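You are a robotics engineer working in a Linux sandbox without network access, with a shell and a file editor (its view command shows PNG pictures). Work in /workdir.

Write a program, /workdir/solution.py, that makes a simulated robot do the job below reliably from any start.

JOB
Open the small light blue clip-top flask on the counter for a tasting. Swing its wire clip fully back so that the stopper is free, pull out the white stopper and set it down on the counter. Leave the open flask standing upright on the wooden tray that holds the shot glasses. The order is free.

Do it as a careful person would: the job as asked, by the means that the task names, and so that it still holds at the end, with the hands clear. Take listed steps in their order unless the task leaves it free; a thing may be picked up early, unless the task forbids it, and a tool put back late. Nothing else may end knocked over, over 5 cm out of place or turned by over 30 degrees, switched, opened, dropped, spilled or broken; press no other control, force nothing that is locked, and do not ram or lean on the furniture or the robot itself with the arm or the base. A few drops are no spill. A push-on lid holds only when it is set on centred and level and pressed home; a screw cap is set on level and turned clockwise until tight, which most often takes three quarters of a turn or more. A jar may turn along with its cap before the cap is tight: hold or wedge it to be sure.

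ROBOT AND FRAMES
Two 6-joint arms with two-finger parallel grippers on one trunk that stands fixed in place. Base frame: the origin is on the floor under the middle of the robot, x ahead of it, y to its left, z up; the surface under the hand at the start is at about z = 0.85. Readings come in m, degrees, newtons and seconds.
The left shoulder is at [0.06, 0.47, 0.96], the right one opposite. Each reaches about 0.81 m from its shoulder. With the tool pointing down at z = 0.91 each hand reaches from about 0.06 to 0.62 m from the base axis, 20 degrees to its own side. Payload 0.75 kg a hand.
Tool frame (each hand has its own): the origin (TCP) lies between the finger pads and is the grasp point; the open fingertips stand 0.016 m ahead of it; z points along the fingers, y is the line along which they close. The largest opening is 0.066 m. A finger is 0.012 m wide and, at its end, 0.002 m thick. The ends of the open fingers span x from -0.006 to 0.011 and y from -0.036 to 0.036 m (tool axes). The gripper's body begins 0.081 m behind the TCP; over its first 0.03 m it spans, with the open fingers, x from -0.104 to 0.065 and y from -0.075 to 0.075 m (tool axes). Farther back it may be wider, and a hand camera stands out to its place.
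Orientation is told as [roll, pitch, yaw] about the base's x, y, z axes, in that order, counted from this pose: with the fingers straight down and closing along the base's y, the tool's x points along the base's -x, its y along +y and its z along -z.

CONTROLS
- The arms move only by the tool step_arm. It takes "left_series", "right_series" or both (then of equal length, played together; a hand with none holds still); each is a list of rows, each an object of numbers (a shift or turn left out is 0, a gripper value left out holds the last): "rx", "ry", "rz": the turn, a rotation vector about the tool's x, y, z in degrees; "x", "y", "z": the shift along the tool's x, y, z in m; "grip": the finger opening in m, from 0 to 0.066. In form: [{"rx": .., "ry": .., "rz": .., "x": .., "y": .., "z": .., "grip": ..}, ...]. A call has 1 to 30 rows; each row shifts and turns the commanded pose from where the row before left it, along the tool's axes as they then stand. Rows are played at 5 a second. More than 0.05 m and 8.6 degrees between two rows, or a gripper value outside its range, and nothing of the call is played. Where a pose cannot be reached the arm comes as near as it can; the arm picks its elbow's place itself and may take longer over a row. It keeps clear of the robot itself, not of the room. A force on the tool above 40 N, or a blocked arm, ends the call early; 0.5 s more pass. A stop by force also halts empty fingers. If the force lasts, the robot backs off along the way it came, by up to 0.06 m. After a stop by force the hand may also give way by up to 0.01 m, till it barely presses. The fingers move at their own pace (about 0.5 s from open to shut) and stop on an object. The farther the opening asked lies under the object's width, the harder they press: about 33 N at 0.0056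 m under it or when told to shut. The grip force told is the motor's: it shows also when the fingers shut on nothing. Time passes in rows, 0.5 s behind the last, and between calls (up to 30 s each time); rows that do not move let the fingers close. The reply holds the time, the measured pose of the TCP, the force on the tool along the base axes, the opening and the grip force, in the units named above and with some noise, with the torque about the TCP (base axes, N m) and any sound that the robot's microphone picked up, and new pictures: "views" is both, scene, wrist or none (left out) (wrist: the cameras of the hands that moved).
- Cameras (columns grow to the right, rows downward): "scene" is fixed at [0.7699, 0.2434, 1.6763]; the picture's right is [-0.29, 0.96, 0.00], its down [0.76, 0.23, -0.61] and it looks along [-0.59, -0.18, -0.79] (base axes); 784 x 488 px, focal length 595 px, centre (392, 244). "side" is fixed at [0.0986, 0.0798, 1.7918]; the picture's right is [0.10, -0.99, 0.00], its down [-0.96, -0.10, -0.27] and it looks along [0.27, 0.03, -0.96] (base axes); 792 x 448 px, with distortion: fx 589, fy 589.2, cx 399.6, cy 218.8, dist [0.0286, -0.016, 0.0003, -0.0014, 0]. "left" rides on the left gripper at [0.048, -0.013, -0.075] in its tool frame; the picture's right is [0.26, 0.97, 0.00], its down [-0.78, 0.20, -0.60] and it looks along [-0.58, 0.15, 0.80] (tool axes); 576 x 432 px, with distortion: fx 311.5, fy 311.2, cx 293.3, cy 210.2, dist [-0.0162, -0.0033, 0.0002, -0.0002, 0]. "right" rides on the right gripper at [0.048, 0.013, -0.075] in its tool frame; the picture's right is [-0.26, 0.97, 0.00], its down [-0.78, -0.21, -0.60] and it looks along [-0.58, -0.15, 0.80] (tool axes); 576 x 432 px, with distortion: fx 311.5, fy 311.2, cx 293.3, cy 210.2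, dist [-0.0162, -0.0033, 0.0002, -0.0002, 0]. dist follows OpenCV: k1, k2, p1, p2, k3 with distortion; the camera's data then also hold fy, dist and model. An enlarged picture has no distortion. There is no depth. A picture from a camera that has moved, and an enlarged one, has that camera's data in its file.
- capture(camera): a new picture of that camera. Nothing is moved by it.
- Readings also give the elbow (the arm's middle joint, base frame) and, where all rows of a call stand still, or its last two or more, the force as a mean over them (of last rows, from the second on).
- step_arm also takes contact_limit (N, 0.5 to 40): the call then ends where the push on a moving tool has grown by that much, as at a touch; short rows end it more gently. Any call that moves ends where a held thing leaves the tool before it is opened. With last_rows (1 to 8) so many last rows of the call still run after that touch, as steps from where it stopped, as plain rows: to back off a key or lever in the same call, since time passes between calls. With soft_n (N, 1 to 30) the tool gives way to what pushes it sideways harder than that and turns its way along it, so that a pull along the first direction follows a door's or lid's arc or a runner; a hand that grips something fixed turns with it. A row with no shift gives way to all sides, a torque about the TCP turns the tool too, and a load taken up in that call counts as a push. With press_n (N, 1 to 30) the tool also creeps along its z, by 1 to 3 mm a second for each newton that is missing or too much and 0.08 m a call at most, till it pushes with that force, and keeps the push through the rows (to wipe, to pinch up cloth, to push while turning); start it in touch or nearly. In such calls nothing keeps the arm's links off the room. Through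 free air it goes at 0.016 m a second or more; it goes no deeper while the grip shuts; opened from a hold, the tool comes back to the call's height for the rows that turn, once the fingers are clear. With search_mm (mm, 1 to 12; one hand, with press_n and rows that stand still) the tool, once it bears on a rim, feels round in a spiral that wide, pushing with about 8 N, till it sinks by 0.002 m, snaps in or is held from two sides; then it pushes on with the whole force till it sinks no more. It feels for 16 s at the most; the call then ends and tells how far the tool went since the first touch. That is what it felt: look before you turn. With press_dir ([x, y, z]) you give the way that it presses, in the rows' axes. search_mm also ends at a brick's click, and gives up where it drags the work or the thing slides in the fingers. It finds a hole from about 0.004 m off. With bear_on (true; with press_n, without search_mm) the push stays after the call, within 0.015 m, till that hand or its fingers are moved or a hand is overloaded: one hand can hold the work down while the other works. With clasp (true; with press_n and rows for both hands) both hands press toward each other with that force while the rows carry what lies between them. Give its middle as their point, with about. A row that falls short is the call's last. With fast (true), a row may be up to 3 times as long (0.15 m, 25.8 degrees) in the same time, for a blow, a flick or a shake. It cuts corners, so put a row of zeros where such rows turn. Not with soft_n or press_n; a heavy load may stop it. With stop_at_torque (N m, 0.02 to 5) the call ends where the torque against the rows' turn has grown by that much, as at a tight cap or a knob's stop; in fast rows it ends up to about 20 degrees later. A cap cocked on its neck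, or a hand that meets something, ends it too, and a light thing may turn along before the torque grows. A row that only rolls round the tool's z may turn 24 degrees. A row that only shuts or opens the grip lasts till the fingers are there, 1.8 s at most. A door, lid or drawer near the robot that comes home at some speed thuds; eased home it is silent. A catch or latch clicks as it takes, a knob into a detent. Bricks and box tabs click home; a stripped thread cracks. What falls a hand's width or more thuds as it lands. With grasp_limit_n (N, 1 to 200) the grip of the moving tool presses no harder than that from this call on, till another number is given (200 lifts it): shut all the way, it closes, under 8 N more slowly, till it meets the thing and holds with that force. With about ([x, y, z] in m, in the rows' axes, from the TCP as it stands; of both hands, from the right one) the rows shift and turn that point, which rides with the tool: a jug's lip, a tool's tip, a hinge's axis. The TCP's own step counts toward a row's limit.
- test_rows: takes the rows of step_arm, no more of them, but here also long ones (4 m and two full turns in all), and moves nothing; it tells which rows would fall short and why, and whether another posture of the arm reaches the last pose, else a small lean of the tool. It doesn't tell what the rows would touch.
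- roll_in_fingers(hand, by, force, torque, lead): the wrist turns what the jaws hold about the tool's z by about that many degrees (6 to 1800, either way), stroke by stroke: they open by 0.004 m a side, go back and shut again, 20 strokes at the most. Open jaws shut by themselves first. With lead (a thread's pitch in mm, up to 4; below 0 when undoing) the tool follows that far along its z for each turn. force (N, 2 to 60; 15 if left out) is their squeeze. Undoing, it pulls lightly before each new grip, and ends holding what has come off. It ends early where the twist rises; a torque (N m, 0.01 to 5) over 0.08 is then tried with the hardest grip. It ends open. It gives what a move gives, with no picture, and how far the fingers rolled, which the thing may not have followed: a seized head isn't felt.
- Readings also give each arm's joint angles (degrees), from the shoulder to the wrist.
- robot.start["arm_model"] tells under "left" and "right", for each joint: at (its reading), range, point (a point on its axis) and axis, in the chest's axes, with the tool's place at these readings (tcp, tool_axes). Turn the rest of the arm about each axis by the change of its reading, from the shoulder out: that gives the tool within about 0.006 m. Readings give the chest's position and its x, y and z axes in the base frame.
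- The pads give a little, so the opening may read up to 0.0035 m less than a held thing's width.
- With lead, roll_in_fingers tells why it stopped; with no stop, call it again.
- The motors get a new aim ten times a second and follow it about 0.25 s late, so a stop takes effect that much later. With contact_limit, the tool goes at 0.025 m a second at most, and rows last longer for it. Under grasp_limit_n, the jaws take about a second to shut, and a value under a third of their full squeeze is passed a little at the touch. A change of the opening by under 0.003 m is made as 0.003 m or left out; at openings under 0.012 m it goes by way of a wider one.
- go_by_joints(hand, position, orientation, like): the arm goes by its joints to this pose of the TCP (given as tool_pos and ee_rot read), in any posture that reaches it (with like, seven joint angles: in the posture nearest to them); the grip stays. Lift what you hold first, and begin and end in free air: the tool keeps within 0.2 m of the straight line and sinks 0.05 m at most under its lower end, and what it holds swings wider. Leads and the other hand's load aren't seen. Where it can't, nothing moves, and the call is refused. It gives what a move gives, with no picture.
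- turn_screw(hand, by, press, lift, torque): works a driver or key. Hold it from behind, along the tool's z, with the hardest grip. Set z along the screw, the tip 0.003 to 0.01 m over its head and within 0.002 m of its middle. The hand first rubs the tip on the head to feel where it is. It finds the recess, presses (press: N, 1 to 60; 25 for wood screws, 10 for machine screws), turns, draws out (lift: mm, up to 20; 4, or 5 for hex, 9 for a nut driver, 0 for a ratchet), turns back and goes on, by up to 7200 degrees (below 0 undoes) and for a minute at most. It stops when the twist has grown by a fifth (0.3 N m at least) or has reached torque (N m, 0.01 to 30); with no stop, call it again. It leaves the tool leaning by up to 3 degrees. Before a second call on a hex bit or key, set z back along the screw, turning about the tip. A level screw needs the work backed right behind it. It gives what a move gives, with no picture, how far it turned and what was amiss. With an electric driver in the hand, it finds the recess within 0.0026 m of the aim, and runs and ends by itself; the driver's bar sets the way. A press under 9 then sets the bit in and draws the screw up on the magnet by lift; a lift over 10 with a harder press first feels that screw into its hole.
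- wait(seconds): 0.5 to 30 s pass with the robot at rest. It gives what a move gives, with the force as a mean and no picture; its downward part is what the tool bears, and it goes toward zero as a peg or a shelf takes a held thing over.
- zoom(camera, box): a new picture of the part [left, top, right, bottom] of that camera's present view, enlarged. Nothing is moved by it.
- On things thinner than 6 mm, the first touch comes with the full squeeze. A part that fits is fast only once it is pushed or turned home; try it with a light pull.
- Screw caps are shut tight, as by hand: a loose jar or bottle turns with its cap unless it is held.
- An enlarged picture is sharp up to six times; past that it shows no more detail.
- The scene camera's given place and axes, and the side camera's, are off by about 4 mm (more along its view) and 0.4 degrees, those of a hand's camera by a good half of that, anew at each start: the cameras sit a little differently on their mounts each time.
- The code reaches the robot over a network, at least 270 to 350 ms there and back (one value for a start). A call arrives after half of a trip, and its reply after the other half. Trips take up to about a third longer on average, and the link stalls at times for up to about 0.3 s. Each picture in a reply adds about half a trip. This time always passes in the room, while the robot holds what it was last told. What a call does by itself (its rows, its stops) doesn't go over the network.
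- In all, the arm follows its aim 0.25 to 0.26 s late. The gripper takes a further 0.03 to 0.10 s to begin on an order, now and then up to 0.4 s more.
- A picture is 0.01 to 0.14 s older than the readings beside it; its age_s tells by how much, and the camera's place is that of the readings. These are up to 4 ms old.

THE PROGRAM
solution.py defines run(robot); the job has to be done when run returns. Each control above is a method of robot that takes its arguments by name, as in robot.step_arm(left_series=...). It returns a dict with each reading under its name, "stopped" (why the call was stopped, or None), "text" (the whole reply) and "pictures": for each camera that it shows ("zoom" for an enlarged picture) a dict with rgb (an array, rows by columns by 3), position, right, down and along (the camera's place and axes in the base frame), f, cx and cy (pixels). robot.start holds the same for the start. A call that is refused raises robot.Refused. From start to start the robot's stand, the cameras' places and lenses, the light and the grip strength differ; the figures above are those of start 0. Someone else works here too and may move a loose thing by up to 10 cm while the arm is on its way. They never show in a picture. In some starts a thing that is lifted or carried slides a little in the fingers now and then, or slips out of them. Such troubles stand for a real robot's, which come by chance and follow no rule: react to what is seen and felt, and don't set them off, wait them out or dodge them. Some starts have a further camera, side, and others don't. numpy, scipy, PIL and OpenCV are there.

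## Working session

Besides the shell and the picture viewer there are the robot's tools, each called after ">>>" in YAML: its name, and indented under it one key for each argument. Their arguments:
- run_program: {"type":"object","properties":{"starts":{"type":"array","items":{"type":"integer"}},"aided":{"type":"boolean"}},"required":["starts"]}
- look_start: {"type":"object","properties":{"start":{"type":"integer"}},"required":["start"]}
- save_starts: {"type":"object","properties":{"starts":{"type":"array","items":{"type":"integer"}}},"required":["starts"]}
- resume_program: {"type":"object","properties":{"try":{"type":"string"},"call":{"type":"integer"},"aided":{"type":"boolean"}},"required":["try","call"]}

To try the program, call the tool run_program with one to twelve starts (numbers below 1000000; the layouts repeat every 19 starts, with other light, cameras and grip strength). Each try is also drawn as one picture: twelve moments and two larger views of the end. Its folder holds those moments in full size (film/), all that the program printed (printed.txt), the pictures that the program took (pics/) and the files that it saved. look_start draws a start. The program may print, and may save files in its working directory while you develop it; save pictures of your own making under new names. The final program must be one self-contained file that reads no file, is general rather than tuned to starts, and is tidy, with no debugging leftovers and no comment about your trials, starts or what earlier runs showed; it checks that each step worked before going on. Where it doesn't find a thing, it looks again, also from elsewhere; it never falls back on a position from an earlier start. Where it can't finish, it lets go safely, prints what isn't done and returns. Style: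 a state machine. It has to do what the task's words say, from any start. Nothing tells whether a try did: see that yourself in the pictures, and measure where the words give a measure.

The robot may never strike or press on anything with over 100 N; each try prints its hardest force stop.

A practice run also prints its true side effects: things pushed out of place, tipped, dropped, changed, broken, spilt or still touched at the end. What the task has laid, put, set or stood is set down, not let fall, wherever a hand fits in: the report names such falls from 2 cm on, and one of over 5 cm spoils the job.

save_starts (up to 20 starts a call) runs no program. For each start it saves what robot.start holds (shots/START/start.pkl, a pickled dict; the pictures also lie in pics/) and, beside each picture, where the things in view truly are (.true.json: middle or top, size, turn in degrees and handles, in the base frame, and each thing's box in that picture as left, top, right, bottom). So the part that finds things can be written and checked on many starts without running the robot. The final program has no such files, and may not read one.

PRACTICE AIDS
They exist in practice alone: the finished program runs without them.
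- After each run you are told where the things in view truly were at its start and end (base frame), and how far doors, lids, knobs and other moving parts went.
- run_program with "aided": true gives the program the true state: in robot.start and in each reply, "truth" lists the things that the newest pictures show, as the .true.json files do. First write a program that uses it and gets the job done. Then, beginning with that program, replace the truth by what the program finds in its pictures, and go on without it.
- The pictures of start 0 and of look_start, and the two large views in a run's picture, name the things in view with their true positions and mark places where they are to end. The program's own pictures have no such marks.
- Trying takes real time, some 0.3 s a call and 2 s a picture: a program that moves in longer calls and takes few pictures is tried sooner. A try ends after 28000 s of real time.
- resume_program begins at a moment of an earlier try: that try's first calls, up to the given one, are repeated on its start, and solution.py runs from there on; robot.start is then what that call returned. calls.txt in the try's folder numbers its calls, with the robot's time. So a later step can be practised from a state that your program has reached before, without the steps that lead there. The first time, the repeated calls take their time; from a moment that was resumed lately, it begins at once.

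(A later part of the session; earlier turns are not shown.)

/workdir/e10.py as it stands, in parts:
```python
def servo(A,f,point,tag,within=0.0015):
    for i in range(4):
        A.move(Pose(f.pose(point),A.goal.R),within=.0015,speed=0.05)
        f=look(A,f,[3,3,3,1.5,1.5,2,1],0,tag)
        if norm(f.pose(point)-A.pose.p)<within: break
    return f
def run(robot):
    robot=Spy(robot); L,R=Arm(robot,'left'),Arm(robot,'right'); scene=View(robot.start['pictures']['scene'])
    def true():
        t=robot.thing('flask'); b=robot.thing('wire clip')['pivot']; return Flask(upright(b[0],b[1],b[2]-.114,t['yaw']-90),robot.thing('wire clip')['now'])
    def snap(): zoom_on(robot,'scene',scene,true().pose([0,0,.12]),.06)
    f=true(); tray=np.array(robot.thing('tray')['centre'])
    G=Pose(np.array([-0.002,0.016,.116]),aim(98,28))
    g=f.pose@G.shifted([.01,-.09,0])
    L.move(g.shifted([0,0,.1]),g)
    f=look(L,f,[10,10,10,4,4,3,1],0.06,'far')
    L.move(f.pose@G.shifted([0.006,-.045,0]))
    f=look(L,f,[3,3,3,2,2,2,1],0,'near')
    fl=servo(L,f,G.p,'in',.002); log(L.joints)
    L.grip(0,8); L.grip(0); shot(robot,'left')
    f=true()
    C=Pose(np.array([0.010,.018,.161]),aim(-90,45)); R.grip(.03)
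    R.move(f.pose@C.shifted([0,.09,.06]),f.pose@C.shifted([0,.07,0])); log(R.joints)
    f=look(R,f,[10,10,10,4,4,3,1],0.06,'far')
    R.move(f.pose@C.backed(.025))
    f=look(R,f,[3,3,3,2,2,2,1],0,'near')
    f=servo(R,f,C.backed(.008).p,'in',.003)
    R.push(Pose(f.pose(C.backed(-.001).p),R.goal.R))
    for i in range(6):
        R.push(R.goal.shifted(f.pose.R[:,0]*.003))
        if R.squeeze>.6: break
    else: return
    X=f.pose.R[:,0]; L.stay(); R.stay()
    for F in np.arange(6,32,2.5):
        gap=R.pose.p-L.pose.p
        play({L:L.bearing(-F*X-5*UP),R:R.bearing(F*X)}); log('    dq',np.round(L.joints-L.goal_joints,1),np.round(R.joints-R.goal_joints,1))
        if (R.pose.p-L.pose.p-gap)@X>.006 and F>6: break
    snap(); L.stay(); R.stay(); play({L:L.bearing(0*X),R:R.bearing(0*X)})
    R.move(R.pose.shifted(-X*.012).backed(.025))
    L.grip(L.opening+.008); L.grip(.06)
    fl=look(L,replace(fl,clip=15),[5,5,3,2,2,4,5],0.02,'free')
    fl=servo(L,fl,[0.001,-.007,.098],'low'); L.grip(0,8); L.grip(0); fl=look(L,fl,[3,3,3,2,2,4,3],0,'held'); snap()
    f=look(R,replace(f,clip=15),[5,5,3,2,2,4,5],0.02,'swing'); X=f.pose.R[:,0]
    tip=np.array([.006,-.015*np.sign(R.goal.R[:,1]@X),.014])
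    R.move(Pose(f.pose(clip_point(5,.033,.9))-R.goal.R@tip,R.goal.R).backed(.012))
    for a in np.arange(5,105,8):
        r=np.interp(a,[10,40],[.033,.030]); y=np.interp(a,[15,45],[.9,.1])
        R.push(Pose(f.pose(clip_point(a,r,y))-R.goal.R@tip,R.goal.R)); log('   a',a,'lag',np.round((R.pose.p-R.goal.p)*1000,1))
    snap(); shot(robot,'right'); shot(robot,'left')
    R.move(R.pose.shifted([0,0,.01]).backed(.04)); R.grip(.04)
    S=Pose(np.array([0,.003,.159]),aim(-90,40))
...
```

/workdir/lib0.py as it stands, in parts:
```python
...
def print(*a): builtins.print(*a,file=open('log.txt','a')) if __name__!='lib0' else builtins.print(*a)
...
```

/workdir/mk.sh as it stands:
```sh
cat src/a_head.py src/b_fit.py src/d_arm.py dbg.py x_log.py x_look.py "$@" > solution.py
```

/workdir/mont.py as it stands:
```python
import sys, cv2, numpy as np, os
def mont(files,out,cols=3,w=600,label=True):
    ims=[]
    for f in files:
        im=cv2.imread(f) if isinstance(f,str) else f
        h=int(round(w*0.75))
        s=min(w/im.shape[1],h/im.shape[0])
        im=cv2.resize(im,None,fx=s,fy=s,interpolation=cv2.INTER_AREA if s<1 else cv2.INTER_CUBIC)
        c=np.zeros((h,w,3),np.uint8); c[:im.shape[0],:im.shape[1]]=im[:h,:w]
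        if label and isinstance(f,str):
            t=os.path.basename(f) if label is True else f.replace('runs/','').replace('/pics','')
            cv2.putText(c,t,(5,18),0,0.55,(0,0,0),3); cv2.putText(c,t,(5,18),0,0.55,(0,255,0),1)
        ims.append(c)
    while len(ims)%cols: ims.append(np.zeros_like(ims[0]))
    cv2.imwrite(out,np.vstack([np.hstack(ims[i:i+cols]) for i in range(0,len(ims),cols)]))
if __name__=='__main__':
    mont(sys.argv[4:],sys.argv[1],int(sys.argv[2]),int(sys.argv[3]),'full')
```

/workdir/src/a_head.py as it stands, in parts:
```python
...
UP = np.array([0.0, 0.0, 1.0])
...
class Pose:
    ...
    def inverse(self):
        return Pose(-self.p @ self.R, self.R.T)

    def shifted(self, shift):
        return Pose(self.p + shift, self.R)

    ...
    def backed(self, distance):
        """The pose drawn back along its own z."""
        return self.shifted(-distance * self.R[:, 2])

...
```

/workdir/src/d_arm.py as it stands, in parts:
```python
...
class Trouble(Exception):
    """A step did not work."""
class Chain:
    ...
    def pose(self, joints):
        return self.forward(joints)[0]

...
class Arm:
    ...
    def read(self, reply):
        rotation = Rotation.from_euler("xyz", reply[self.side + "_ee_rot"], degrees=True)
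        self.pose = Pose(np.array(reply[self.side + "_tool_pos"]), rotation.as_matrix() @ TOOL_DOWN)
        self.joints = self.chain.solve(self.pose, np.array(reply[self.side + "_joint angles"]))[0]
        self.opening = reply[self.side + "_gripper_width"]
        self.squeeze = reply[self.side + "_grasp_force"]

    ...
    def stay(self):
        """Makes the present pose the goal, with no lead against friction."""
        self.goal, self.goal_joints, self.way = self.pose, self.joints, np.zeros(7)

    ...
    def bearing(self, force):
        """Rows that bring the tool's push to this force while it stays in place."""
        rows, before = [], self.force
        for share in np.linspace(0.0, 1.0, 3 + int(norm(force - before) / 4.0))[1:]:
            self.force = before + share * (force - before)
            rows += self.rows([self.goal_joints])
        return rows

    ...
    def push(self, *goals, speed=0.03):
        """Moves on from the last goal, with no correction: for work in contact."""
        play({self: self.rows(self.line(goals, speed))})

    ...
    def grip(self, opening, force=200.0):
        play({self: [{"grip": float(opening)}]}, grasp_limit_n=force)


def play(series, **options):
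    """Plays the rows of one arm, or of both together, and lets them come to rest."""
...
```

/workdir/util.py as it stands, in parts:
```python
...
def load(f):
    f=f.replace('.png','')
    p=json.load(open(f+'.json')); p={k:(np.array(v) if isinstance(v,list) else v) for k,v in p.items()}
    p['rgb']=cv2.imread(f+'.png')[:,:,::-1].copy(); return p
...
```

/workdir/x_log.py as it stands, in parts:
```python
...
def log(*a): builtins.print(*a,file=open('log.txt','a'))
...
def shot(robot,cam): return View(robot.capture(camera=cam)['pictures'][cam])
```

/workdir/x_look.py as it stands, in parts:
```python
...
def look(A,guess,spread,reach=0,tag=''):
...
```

```bash
cd /workdir && cut -c1-170 runs/015_start3/log.txt | sed -n '13,150p' | grep -v 'look low'
```

```text
17 t32 R24 [380 -148 1012] F[2 -1 7] w29.9 g0.2 | f[386 -60 920] y-90 t1 c0.0 s[388 -60 992] 
[ 29.4512   4.7287   0.     104.9394  48.2048  55.3552 -84.0729]
   look far dtop [-18.   -5.8 -10. ] drot [-5.6 -4.   2.7] [0.55 0.68 0.34] clip -1 top in tool [-39.2   9.2  77.6]
20 t35 R5 [360 -98 1021] F[-12 -11 -4] w29.9 g0.1 | f[386 -60 920] y-90 t1 c0.0 s[388 -60 992] 
   look near dtop [8.3 3.3 5.3] drot [-1.5 -0.1  2. ] [0.47 0.57 0.45] clip -0 top in tool [ -5.8 -18.7  47.1]
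23 t38 R3 [369 -85 1013] F[-11 -10 -2] w29.9 g0.2 | f[386 -60 920] y-90 t1 c0.0 s[388 -60 992] 
   look in dtop [ 1.   1.4 -0.4] drot [ 0.7 -0.1  1. ] [0.44 0.56 0.43] clip 0 top in tool [ -2.1 -11.3  33.5]
26 t41 R3 [371 -76 1008] F[-8 -9 -1] w29.9 g0.0 | f[386 -60 920] y-90 t1 c0.0 s[388 -60 992] 
27 t42 R2 [369 -77 1006] F[14 12 -0] w29.9 g0.3 | f[385 -60 920] y-90 t1 c0.0 s[388 -60 992] 
28 t44 R2 [368 -78 1007] F[16 11 1] w30.2 g0.8 | f[385 -60 920] y-90 t1 c0.0 s[387 -61 992] 
29 t45 L4 [392 -73 967] F[-14 8 1] w14.8 g33.7 R4 [368 -79 1006] F[4 -4 -4] w31.0 g2.6 | f[385 -60 920] y-90 t1 c0.1 s[388 -60 992] 
    dq [ 0.   0.   0.  -0.2 -0.7  0.1  0.7] [ 0.1 -0.   0.   0.1 -0.6  0.1 -0.1]
30 t47 L3 [392 -72 968] F[-10 4 3] w14.8 g33.1 R3 [366 -79 1006] F[1 -4 -5] w31.0 g3.7 | f[386 -60 920] y-91 t2 c0.2 s[387 -60 992] 
    dq [-0.  -0.   0.  -0.1 -0.5  0.1  0.4] [ 0.2 -0.   0.  -0.1 -0.7  0.4 -0. ]
31 t48 L3 [393 -72 968] F[-15 7 4] w14.8 g33.4 R3 [366 -79 1006] F[2 -5 -6] w31.7 g4.7 | f[388 -60 920] y-91 t3 c0.2 s[387 -60 992] 
    dq [-0.1 -0.   0.  -0.1 -0.1  0.  -0.2] [ 0.2 -0.1  0.  -0.  -0.5  0.4 -0.1]
32 t50 L3 [393 -72 968] F[-17 4 2] w14.8 g33.1 R3 [366 -79 1006] F[13 0 -1] w31.7 g4.7 | f[388 -60 920] y-91 t3 c0.2 s[388 -60 992] 
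    dq [-0.1 -0.   0.  -0.1 -0.4  0.   0. ] [ 0.2 -0.   0.  -0.1 -0.7  0.4 -0.1]
33 t51 L3 [394 -72 968] F[-28 10 1] w14.8 g32.9 R3 [366 -79 1006] F[12 -4 -2] w32.0 g7.0 | f[389 -59 920] y-91 t4 c0.3 s[388 -60 992] 
    dq [-0.2 -0.   0.  -0.2 -0.7  0.   0.1] [ 0.2 -0.   0.  -0.1 -0.5  0.4 -0.2]
34 t53 L3 [394 -72 968] F[-24 6 1] w14.8 g32.6 R3 [366 -79 1006] F[18 0 -0] w32.0 g6.8 | f[389 -59 920] y-91 t4 c0.3 s[388 -59 992] 
    dq [-0.2 -0.   0.  -0.2 -0.8  0.1  0.1] [ 0.2 -0.1  0.  -0.1 -0.5  0.4 -0.2]
35 t54 L3 [438 -44 969] F[-12 13 1] w14.4 g32.7 R3 [343 -67 1005] F[5 5 2] w29.9 g0.1 | f[432 -31 921] y-90 t2 c17.3 s[433 -33 993] 
    dq [-4.5 -0.   0.  -0.6 -1.9 -1.1  1.7] [ 2.8 -0.1  0.  -0.1 -0.5  1.8  0.3]
37 t57 L8 [441 -43 972] F[-2 1 1] w14.4 g33.2 R8 [342 -66 1005] F[0 0 -1] w29.9 g0.0 | f[435 -31 924] y-90 t2 c17.2 s[436 -32 995] 
38 t59 R3 [356 -79 1026] F[-0 1 -9] w29.9 g0.0 | f[435 -31 924] y-90 t2 c17.2 s[436 -32 995] 
39 t60 L2 [440 -44 971] F[3 -1 0] w22.3 g0.3 | f[437 -30 920] y-90 t0 c17.2 s[439 -30 992] 
40 t62 L2 [440 -44 971] F[-5 5 -2] w59.4 g0.2 | f[437 -30 920] y-90 t0 c17.2 s[441 -30 991] 
   look free dtop [-19.   -4.3 -18.6] drot [ 0. -0. -0.] [0.07 0.   0.  ] clip 15 top in tool [ -8.2 -71.   -5.6]
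43 t66 L9 [372 -54 928] F[12 -16 -8] w59.8 g0.4 | f[389 -35 907] y-88 t42 c6.0 s[344 -41 963] 
44 t67 L2 [371 -52 930] F[11 -14 -8] w59.8 g0.7 | f[388 -34 907] y-88 t42 c5.9 s[343 -38 962] 
47 t70 L4 [390 -43 936] F[-11 10 2] w59.8 g0.6 | f[403 -27 909] y-85 t40 c5.9 s[360 -26 967] 
48 t72 L2 [393 -43 940] F[-12 12 3] w59.8 g0.5 | f[404 -27 910] y-84 t38 c5.9 s[363 -26 969] 
49 t73 L2 [392 -45 939] F[-11 13 4] w59.8 g1.0 | f[404 -27 910] y-85 t38 c5.9 s[362 -27 968] 
50 t74 L2 [392 -44 938] F[7 -8 -1] w59.8 g0.6 | f[404 -27 910] y-85 t39 c5.9 s[362 -26 968] 
53 t77 L3 [405 -30 937] F[1 -3 -7] w59.8 g0.5 | f[409 -14 912] y-85 t37 c5.9 s[370 0 970] 
54 t78 L2 [406 -30 938] F[-2 -0 -8] w59.8 g0.1 | f[409 -14 912] y-85 t37 c5.9 s[371 0 971] 
55 t80 L2 [407 -32 940] F[2 -5 -7] w59.8 g0.1 | f[409 -14 912] y-85 t37 c5.9 s[372 0 971] 
58 t83 L3 [419 -22 943] F[-13 10 2] w59.8 g0.2 | f[417 -9 914] y-86 t34 c5.9 s[384 10 974] 
59 t84 L2 [421 -21 944] F[-12 11 2] w59.8 g0.2 | f[418 -7 914] y-86 t35 c5.9 s[385 14 974] 
60 t85 L2 [421 -22 943] F[2 0 5] w59.8 g0.3 | f[416 -4 912] y-87 t37 c5.9 s[383 20 971] 
63 t93 L2 [421 -22 941] F[4 -1 4] w28.1 g6.9 | f[424 -1 915] y-85 t33 c7.2 s[397 25 976] 
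64 t94 L2 [424 -20 948] F[2 2 7] w14.4 g32.7 | f[420 -2 917] y-95 t29 c6.8 s[405 28 981] 
   look held dtop [6.9 5.  4.9] drot [ 2.8 -2.6 -3.4] [0.45 0.11 0.23] clip 12 top in tool [-42.7  23.8 -26.2]
   look swing dtop [19.7  4.  -4. ] drot [ 0.5  0.2 -4.8] [0.43 0.   0.38] clip 14 top in tool [ 13.5 -44.   45. ]
70 t99 R3 [382 -81 1013] F[-14 -10 -4] w29.9 g0.0 | f[419 -2 918] y-95 t29 c6.8 s[405 28 981] 
71 t101 R4 [382 -75 1001] F[-7 -6 1] w29.9 g0.0 | f[419 -2 918] y-95 t29 c6.8 s[405 28 981] 
   a 5 lag [-0.1 -0.5 -1.8]
72 t102 R2 [378 -74 1000] F[14 12 1] w29.9 g0.1 | f[419 -2 918] y-95 t29 c6.8 s[405 28 981] 
   a 13 lag [ 0.5  0.1 -1.6]
73 t103 R2 [374 -72 998] F[10 9 -2] w29.9 g0.0 | f[419 -2 918] y-95 t29 c6.8 s[405 28 981] 
   a 21 lag [ 0.1  0.2 -0.9]
74 t104 R2 [371 -71 995] F[15 11 1] w29.9 g0.0 | f[419 -2 918] y-95 t29 c6.8 s[405 28 981] 
   a 29 lag [ 0.8 -0.4 -0.5]
75 t106 R2 [368 -68 993] F[2 1 6] w29.9 g0.1 | f[419 -2 918] y-95 t29 c6.8 s[405 28 981] 
   a 37 lag [ 0.9 -0.   0.6]
76 t107 R2 [365 -65 990] F[2 2 6] w29.9 g0.1 | f[419 -2 918] y-95 t29 c6.8 s[405 28 981] 
   a 45 lag [0.8 0.2 0.8]
77 t108 R2 [363 -65 986] F[13 10 0] w29.9 g0.0 | f[419 -2 918] y-95 t29 c6.8 s[405 28 981] 
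   a 53 lag [1.3 0.5 0.7]
78 t110 R2 [360 -66 981] F[14 12 0] w29.9 g0.1 | f[419 -2 918] y-95 t29 c6.8 s[405 28 981] 
   a 61 lag [ 0.7 -0.1 -1. ]
79 t111 R2 [359 -66 977] F[15 12 0] w29.9 g0.0 | f[419 -2 918] y-95 t29 c6.8 s[405 28 981] 
   a 69 lag [ 0.6  0.8 -0.5]
80 t112 R2 [357 -67 972] F[4 2 6] w29.9 g0.0 | f[419 -2 918] y-95 t29 c6.7 s[405 28 981] 
   a 77 lag [-0.1  0.5 -1.4]
81 t113 R2 [357 -66 970] F[1 1 6] w29.9 g0.0 | f[419 -2 918] y-95 t29 c6.7 s[405 28 981] 
   a 85 lag [-0.   1.   0.2]
82 t114 R2 [358 -68 966] F[2 3 7] w29.9 g0.2 | f[419 -2 918] y-95 t29 c6.7 s[405 28 981] 
   a 93 lag [ 0.8 -0.2  0.4]
83 t116 R2 [359 -69 961] F[2 2 7] w29.9 g0.2 | f[419 -2 918] y-95 t29 c6.7 s[405 28 981] 
   a 101 lag [ 0.8 -0.3 -0.6]
87 t119 R5 [360 -93 1001] F[-1 1 -10] w29.9 g0.1 | f[419 -2 918] y-95 t29 c6.7 s[405 28 981] 
88 t120 R2 [361 -94 1002] F[-1 1 -9] w40.0 g0.0 | f[419 -2 918] y-95 t29 c6.7 s[405 28 981] 
89 t122 R4 [398 -77 1019] F[-13 -10 -2] w40.0 g0.0 | f[419 -2 918] y-95 t29 c6.7 s[405 27 981] 
   look stopper dtop [ 6.2 -1.  -6.4] drot [-0.1 -0.1  0.4] [0.44 0.01 0.08] clip 89 top in tool [15.1 -6.  42.1]
92 t126 R5 [405 -59 994] F[-11 -10 -0] w40.0 g0.1 | f[419 -2 918] y-95 t29 c6.7 s[405 27 981] 
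   look stopper dtop [-7.6 -1.2 13.9] drot [-0.2 -0.8  0.1] [0.38 0.12 0.05] clip 89 top in tool [ 0.8  6.8 -0.1]
95 t129 R3 [397 -61 1006] F[15 11 -1] w40.0 g0.1 | f[419 -2 918] y-95 t29 c6.6 s[405 27 981] 
96 t130 R2 [397 -61 1008] F[5 3 -6] w40.0 g0.1 | f[419 -2 918] y-95 t29 c6.6 s[405 27 981] 
   look stopper dtop [-2.7 -1.1  7.9] drot [-0.3 -0.1 -0. ] [0.36 0.11 0.06] clip 89 top in tool [5.  1.2 5.8]
99 t133 R2 [396 -61 1014] F[1 0 -9] w40.0 g0.1 | f[419 -2 918] y-95 t29 c6.6 s[405 27 981] 
100 t134 R2 [394 -62 1018] F[12 12 -1] w40.0 g0.1 | f[419 -2 918] y-95 t29 c6.6 s[405 27 981] 
101 t135 R2 [395 -63 1013] F[4 2 5] w40.0 g0.1 | f[419 -2 918] y-95 t29 c6.6 s[405 27 981] 
102 t137 R2 [395 -62 1015] F[-10 -8 -3] w40.0 g0.1 | f[419 -2 918] y-95 t29 c6.6 s[405 27 981] 
   look stopper dtop [-0.8 -1.9  3.4] drot [-0.2  0.4 -0.2] [0.35 0.12 0.05] clip 89 top in tool [8.1 0.4 7.5]
105 t140 R2 [395 -64 1019] F[0 1 -8] w40.0 g0.0 | f[419 -2 918] y-95 t29 c6.6 s[405 27 981] 
   look stopper dtop [ 0.  -3.5  2.2] drot [-0.1  0.3 -0. ] [0.35 0.12 0.04] clip 89 top in tool [9.8 0.4 7.4]
108 t145 R2 [395 -64 1022] F[4 2 -6] w0.0 g19.0 | f[419 -2 918] y-95 t29 c6.5 s[405 27 981] 
109 t146 R2 [395 -64 1022] F[2 3 -7] w0.0 g19.3 | f[419 -2 918] y-95 t29 c6.5 s[405 27 981] 
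111 t149 L4 [425 -21 949] F[6 -5 3] w13.3 g32.9 R4 [394 -62 1024] F[2 0 -5] w0.0 g19.4 | f[419 -2 918] y-90 t28 c5.9 s[406 27 982] 
    dq [ 0.  -0.   0.  -0.   0.9 -0.  -1.6] [ 0.   0.   0.  -0.2  0.7  0.1 -0. ]
112 t150 L3 [425 -21 949] F[-4 1 3] w13.0 g33.0 R3 [394 -61 1026] F[2 1 -7] w0.0 g19.0 | f[419 -2 918] y-90 t28 c5.8 s[406 28 982] 
    dq [ 0.  -0.1  0.   0.1  0.9 -0.1 -1.6] [ 0.1  0.   0.  -0.3  1.  -0.1 -0.2]
113 t152 L3 [425 -21 949] F[-5 2 5] w13.0 g32.6 R3 [395 -60 1031] F[5 3 -6] w0.0 g19.2 | f[419 -2 918] y-90 t28 c5.7 s[406 28 982] 
    dq [-0.  -0.   0.  -0.1  0.4  0.1 -1.2] [ 0.2 -0.2  0.  -0.8  1.2  0.1 -0.1]
114 t153 L4 [424 -21 949] F[-3 3 6] w13.0 g32.7 R4 [394 -58 1036] F[1 -0 -8] w0.0 g19.5 | f[419 -2 918] y-90 t28 c5.5 s[405 27 982] 
    dq [ 0.1 -0.1  0.  -0.1 -0.1 -0.2 -0.7] [ 0.4 -0.6  0.  -1.   1.2 -0.1 -0. ]
115 t155 L3 [425 -21 949] F[3 -1 12] w13.0 g32.5 R3 [393 -57 1042] F[4 2 -6] w0.0 g19.5 | f[419 -2 918] y-89 t28 c5.9 s[406 27 982] 
    dq [ 0.1 -0.   0.  -0.1  0.8 -0.1 -1.3] [ 0.4 -1.   0.  -1.1  1.7 -0.1 -0.3]
116 t156 L4 [425 -21 949] F[-1 -1 12] w13.0 g33.2 R4 [393 -56 1047] F[0 -0 -10] w0.0 g19.4 | f[419 -2 918] y-90 t28 c5.8 s[406 27 982] 
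    dq [ 0.1 -0.1  0.  -0.   0.5 -0.1 -1.1] [ 0.5 -1.3  0.  -1.5  1.7 -0.2 -0.1]
117 t158 L4 [424 -21 949] F[-1 -2 16] w13.0 g33.0 R4 [392 -54 1055] F[8 5 -3] w0.0 g19.3 | f[419 -2 918] y-90 t28 c5.8 s[406 27 982] 
    dq [ 0.1 -0.1  0.  -0.   0.6 -0.2 -1.2] [ 0.7 -2.1  0.  -1.4  2.2 -0.7 -0.1]
118 t159 L3 [425 -21 949] F[-2 2 15] w13.0 g32.4 R3 [392 -54 1059] F[2 2 -7] w0.0 g19.5 | f[419 -2 918] y-90 t28 c5.9 s[406 27 982] 
    dq [ 0.  -0.   0.  -0.2  0.  -0.1 -0.7] [ 0.8 -2.4  0.  -1.7  2.2 -0.7  0. ]
119 t161 L3 [425 -21 949] F[-7 4 18] w13.0 g33.1 R3 [391 -53 1065] F[3 2 -7] w0.0 g19.0 | f[419 -2 918] y-90 t28 c5.9 s[406 27 982] 
    dq [ 0.   0.   0.  -0.2 -0.  -0.1 -0.6] [ 0.9 -2.7  0.  -2.   2.2 -0.7  0.3]
121 t164 L12 [425 -21 949] F[-6 2 0] w13.0 g33.4 R12 [389 -51 1081] F[0 2 6] w0.0 g19.5 | f[419 -2 918] y-90 t28 c5.9 s[406 27 982] 
122 t170 R23 [406 -228 934] F[2 1 7] w0.0 g19.5 | f[419 -2 918] y-89 t28 c5.9 s[406 27 982] 
123 t171 R2 [405 -230 926] F[-1 1 4] w0.0 g19.3 | f[419 -2 918] y-89 t28 c5.9 s[406 27 982] 
   lag [ 0.1 -0.7 -0.2]
124 t172 R2 [404 -230 921] F[-1 -1 4] w0.0 g19.1 | f[419 -2 918] y-89 t28 c5.9 s[406 27 982] 
   lag [-0.3 -0.8 -0.8]
125 t174 R2 [405 -230 918] F[2 1 6] w0.0 g19.5 | f[419 -2 918] y-89 t28 c5.9 s[406 27 982] 
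   lag [ 0.3 -0.7  0. ]
126 t175 R2 [404 -230 915] F[2 0 7] w0.0 g18.9 | f[419 -2 918] y-89 t28 c5.9 s[406 27 982] 
   lag [-0.2 -0.8  0.7]
127 t176 R2 [405 -230 910] F[2 -0 6] w0.0 g19.4 | f[419 -2 918] y-89 t28 c5.9 s[406 27 982] 
   lag [-0.1 -0.7  0.2]
128 t177 R2 [405 -230 906] F[3 1 6] w0.0 g19.4 | f[419 -2 918] y-89 t28 c5.9 s[406 27 982] 
   lag [-0.  -0.5  0.4]
129 t179 R2 [405 -230 903] F[2 0 6] w0.0 g19.7 | f[419 -2 918] y-89 t28 c5.9 s[406 27 982] 
   lag [ 0.4 -0.7  0.5]
130 t180 R2 [405 -230 898] F[2 1 6] w0.0 g18.9 | f[419 -2 918] y-89 t28 c5.9 s[406 27 982] 
   lag [-0.1 -0.7  0.1]
131 t181 R2 [406 -230 894] F[3 -0 6] w0.0 g19.6 | f[419 -2 918] y-89 t28 c5.9 s[406 27 982] 
   lag [ 0.8 -0.7  0.3]
132 t182 R2 [405 -230 891] F[3 -1 6] w0.0 g19.3 | f[419 -2 918] y-89 t28 c5.9 s[406 27 982] 
   lag [-0.1 -0.6  0.5]
133 t184 R2 [404 -230 886] F[3 -0 6] w0.0 g19.5 | f[419 -2 918] y-89 t28 c5.9 s[406 27 982] 
   lag [-0.4 -0.6  0.4]
134 t185 R2 [405 -230 883] F[2 1 6] w0.0 g19.2 | f[419 -2 918] y-89 t28 c5.9 s[406 27 982] 
   lag [ 0.3 -0.6  0.5]
```

```bash
cd /workdir && cut -c1-190 runs/014_start3/log.txt | tail -24; ls runs/015_start3/pics/*zoom.png | sed -n '6,8p' | xargs python3 mont.py tmp/m.png 3 600; python3 -c "
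import pickle;d=pickle.load(open('runs/015_start3/look025.pkl','rb'));print(d['truth'][1]); print([(t['name'],t.get('box')) for t in d['truth'][0]])"
```

```text
   a 104 lag [-0.3 -0.1  1.8]
70 t90 R4 [340 -106 1014] F[0 2 -10] w29.9 g0.1 | f[402 -51 920] y-88 t0 c0.0 s[405 -51 991] 
71 t91 R2 [340 -107 1014] F[3 2 -7] w40.0 g0.1 | f[402 -51 920] y-88 t0 c0.0 s[405 -51 991] 
72 t93 R4 [376 -94 1030] F[-10 -11 -3] w40.0 g0.0 | f[402 -51 920] y-88 t0 c0.0 s[405 -51 991] 
   look stopper dtop [ 6.8  6.8 -3.6] drot [-5.7  2.8 -5.7] [0.61 0.54 0.06] clip 79 top in tool [ 7.3 -4.8 45.3]
75 t96 R5 [390 -66 1010] F[-11 -10 -3] w40.0 g0.1 | f[402 -51 920] y-88 t0 c0.0 s[405 -51 991] 
   look stopper dtop [ 2.7  6.3 -2.6] drot [-1.5 -0.2 -3. ] [0.6  0.55 0.04] clip 79 top in tool [ 8.4  0.  16.3]
78 t99 R2 [391 -61 1008] F[-11 -11 -2] w40.0 g0.1 | f[402 -51 920] y-88 t0 c0.0 s[405 -51 991] 
   look stopper dtop [ 0.7  1.7 -0.4] drot [-0.3 -0.1  0.5] [0.63 0.55 0.04] clip 79 top in tool [ 9.5 -0.4 11.8]
81 t101 R2 [391 -59 1007] F[-10 -12 -2] w40.0 g0.0 | f[402 -51 920] y-88 t0 c0.0 s[405 -51 991] 
   look stopper dtop [0.  0.2 0.1] drot [ 0.1 -0.2 -0.8] [0.65 0.54 0.04] clip 79 top in tool [ 9.8 -0.2 10.3]
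84 t109 R2 [394 -60 1008] F[-3 -6 4] w9.0 g6.7 | f[402 -50 920] y-87 t0 c0.1 s[406 -50 992] 
85 t110 R2 [396 -60 1010] F[-7 -10 2] w1.8 g33.2 | f[404 -49 920] y-87 t1 c5.8 s[408 -48 992] 
87 t112 L4 [409 -40 951] F[0 3 1] w25.6 g32.2 R4 [397 -61 1011] F[3 1 -4] w1.4 g33.5 | f[405 -49 920] y-87 t2 c5.6 s[410 -47 992] 
    dq [-0.4 -0.   0.  -0.  -0.1  0.1  0.8] [-0.1  0.   0.  -0.3 -0.3  0.1  0.4]
88 t113 L3 [409 -40 951] F[-4 6 3] w25.6 g32.5 R3 [397 -60 1011] F[-2 -3 -9] w1.4 g32.9 | f[405 -49 920] y-87 t2 c5.7 s[410 -47 992] 
    dq [-0.4 -0.   0.  -0.1 -0.6 -0.   1.2] [-0.   0.   0.  -0.3 -0.5  0.1  0.6]
89 t115 L3 [408 -41 951] F[1 0 4] w25.6 g32.5 R3 [395 -59 1012] F[1 -1 -11] w1.4 g33.1 | f[404 -51 921] y-87 t4 c5.7 s[408 -45 992] 
    dq [-0.2 -0.   0.  -0.1 -0.1  0.   0.4] [ 0.2 -0.   0.  -0.4 -0.3  0.3  0.5]
90 t116 L4 [408 -42 951] F[8 -3 8] w25.6 g31.8 R4 [395 -58 1012] F[0 -1 -13] w1.4 g33.2 | f[404 -51 921] y-88 t5 c5.6 s[408 -45 992] 
    dq [-0.2 -0.   0.   0.   0.4 -0.  -0.1] [ 0.3 -0.   0.  -0.4 -0.7  0.1  1. ]
91 t118 L3 [408 -42 952] F[4 -1 10] w25.6 g32.5 R3 [394 -57 1013] F[-1 -2 -17] w1.1 g33.2 | f[403 -52 921] y-87 t6 c5.7 s[407 -44 992] 
    dq [-0.2 -0.   0.  -0.   0.2 -0.   0.2] [ 0.4 -0.   0.  -0.5 -0.4  0.1  0.9]
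92 t120 L3 [407 -42 952] F[-0 2 0] w25.6 g32.7 R3 [395 -53 1034] F[6 5 5] w0.0 g25.6 | f[403 -52 921] y-88 t8 c5.9 s[406 -42 992] stopped in row 3 (right hand): the held thing left the tool;
[{'name': 'wire clip', 'centre': [0.388, -0.06, 0.988], 'handles': [[0.388, -0.06, 1.002]], 'moves': 'turns', 'axis': [0.0, -1.0, 0.0], 'pivot': [0.388, -0.06, 0.964], 'now': 0.0, 'shut_open': [0.0, 85.0]}, {'name': 'blue clip top flask', 'centre': [0.386, -0.06, 0.92], 'size': [0.05, 0.034, 0.14], 'yaw': -90.0, 'tilt': 1, 'foot_top_z': [0.85, 0.99]}, {'name': 'wooden tray', 'centre': [0.43, 0.2, 0.881], 'size': [0.34, 0.24, 0.062], 'yaw': -90.0, 'tilt': 0, 'foot_top_z': [0.85, 0.912], 'handles': [[0.43, 0.364, 0.906], [0.43, 0.035, 0.906]]}, {'name': 'bottle stopper', 'centre': [0.388, -0.06, 0.992], 'size': [0.02, 0.02, 0.015], 'yaw': -90.0, 'tilt': 1, 'foot_top_z': [0.984, 0.999]}, {'name': 'certificate card', 'centre': [0.53, -0.36, 0.85], 'corners': [[0.574, -0.301, 0.85], [0.499, -0.293, 0.85], [0.485, -0.419, 0.85], [0.561, -0.427, 0.85]], 'top_z': 0.85, 'own_corners': [[0.499, -0.293, 0.85], [0.485, -0.419, 0.85], [0.561, -0.427, 0.85], [0.574, -0.301, 0.85]], 'lies_open': 1.0}, {'name': 'shot glass', 'centre': [0.39, 0.31, 0.889], 'size': [0.05, 0.049, 0.06], 'yaw': -90.0, 'tilt': 0, 'foot_top_z': [0.859, 0.919]}, {'name': 'shot glass', 'centre': [0.49, 0.31, 0.889], 'size': [0.05, 0.049, 0.06], 'yaw': -90.0, 'tilt': 0, 'foot_top_z': [0.859, 0.919]}, {'name': 'box lid', 'centre': [0.72, -0.34, 0.947], 'size': [0.139, 0.139, 0.052], 'yaw': -95.0, 'tilt': 0, 'foot_top_z': [0.921, 0.973]}, {'name': 'gift box', 'centre': [0.72, -0.34, 0.898], 'size': [0.131, 0.131, 0.097], 'yaw': -95.0, 'tilt': 0, 'foot_top_z': [0.85, 0.947]}]
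[('wire clip', None), ('blue clip top flask', None), ('wooden tray', None), ('bottle stopper', None), ('certificate card', None), ('shot glass', None), ('shot glass', None), ('box lid', None), ('gift box', None)]
```

View /workdir/tmp/m.png

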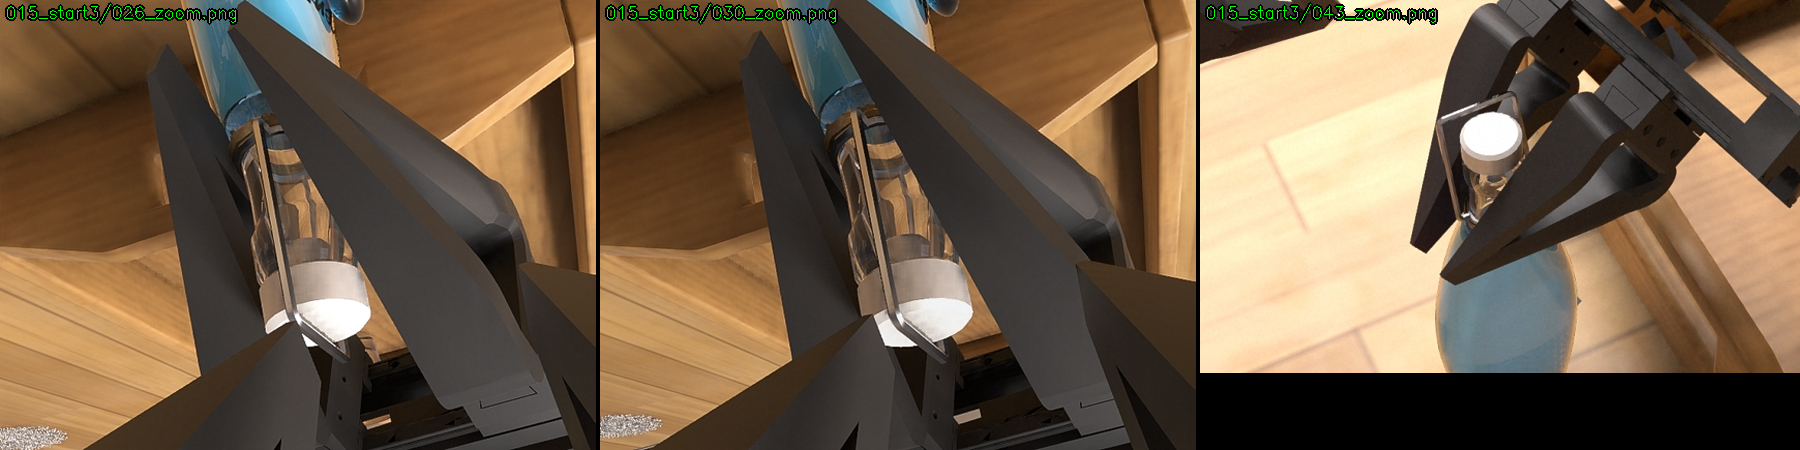

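```bash
cd /workdir && python3 mont.py tmp/m.png 3 620 runs/014_start3/pics/098_right.png runs/014_start3/pics/099_zoom.png runs/014_start3/pics/103_zoom.png
```

```text
(no output)
```

View /workdir/tmp/m.png

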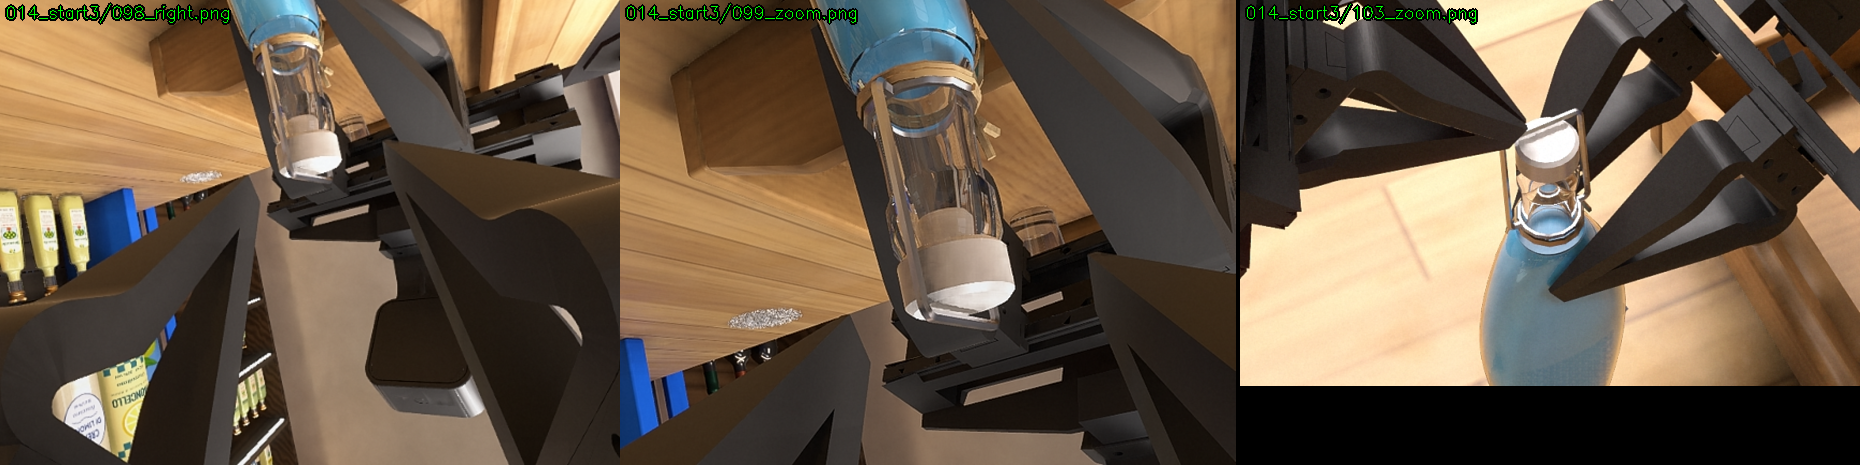

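```bash
cd /workdir && python3 - <<'EOF'
s=open('e10.py').read()
s=s.replace("def run(robot):","""def seat(A):
    A.stay()
    for i in range(16):
        A.push(A.goal.shifted([0,0,-.004]))
        if A.pose.p[2]-A.goal.p[2]>0.003: break
def run(robot):""")
s=s.replace("L.grip(0,8); L.grip(0); shot(robot,'left')","L.grip(0,8); L.grip(0); held=L.pose.inverse()@fl.pose; seat(L)")
s=s.replace("C.backed(-.001)","C.backed(-.004)")
s=s.replace("    X=f.pose.R[:,0]; L.stay(); R.stay()\n","    X=f.pose.R[:,0]; L.stay(); R.stay(); D=X+.3*R.pose.R[:,2]; snap()\n")
s=s.replace("play({L:L.bearing(-F*X-5*UP),R:R.bearing(F*X)})","play({L:L.bearing(-F*D*[1,1,0]-3*UP),R:R.bearing(F*D)})")
s=s.replace("    L.grip(L.opening+.008); L.grip(.06)\n    fl=look(L,replace(fl,clip=15)","    seat(L); L.stay(); play({L:L.bearing(0*X)}); L.grip(L.opening+.008); L.grip(.06)\n    fl=look(L,replace(fl,pose=L.pose@held,clip=15)")
s=s.replace("f=look(R,replace(f,clip=15),[5,5,3,2,2,4,5],0.02,'swing')","f=look(R,replace(f,clip=15),[8,8,3,2,2,4,5],0.06,'swing')")
open('e10.py','w').write(s)
s=open('x_look.py').read()
s=s.replace("    return f\n","    if f.match[0]<.2 or f.match[1]<.3: raise Trouble('lost')\n    return f\n")
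open('x_look.py','w').write(s)
EOF
cat > x_tail.py <<'EOF'
_run=run
def run(robot):
    try: _run(robot)
    except Trouble as e: log('TROUBLE',e)
EOF
sh mk.sh e10.py x_tail.py
```

```text
(no output)
```

>>> run_program:
  starts: [3]
  aided: true

```text
start 3: the program ran to its end; ended at 180 s after 130 calls; force stops 0; side effects: none; picture: runs/016_start3/film.png
truly, at the start (base frame, m): wire clip middle [0.39, -0.06, 0.988], turned to 0.0 degrees (shut 0.0, open 85.0); blue clip top flask middle [0.386, -0.06, 0.92], turned -90.0 degrees; wooden tray middle [0.43, 0.2, 0.881], turned -90.0 degrees; bottle stopper middle [0.39, -0.06, 0.991], turned -90.0 degrees; shot glass middle [0.39, 0.31, 0.889], turned -90.0 degrees; shot glass middle [0.49, 0.31, 0.889], turned -90.0 degrees; certificate card middle [0.53, -0.36, 0.85], its own corners [[0.499, -0.293, 0.85], [0.485, -0.419, 0.85], [0.561, -0.427, 0.85], [0.574, -0.301, 0.85]], 100% lying open
truly, at the end (base frame, m): wire clip middle [0.411, 0.149, 0.975], turned to 84.4 degrees (shut 0.0, open 85.0); blue clip top flask middle [0.43, 0.155, 0.929], turned -72.0 degrees; wooden tray middle [0.43, 0.2, 0.881], turned -90.0 degrees; bottle stopper middle [0.434, -0.217, 0.858], turned -90.0 degrees; shot glass middle [0.39, 0.31, 0.889], turned -90.0 degrees; shot glass middle [0.49, 0.31, 0.889], turned -90.0 degrees; certificate card middle [0.53, -0.36, 0.85], its own corners [[0.499, -0.293, 0.85], [0.485, -0.419, 0.85], [0.561, -0.427, 0.85], [0.574, -0.301, 0.85]], 100% lying open; box lid middle [0.72, -0.34, 0.947], turned -95.0 degrees; gift box middle [0.72, -0.34, 0.898], turned -95.0 degrees; certificate card middle [0.55, -0.5, 0.85], its own corners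 [[0.508, -0.439, 0.85], [0.516, -0.566, 0.85], [0.592, -0.561, 0.85], [0.583, -0.434, 0.85]], 100% lying open; ceramic tasting cup middle [0.53, -0.6, 0.879], turned -90.0 degrees
truly, parts that move: wire clip turns from 0 (shut) to 85 (open) degrees: 0 at the start, 0 to 85 on the way, 84.4 at the end
```

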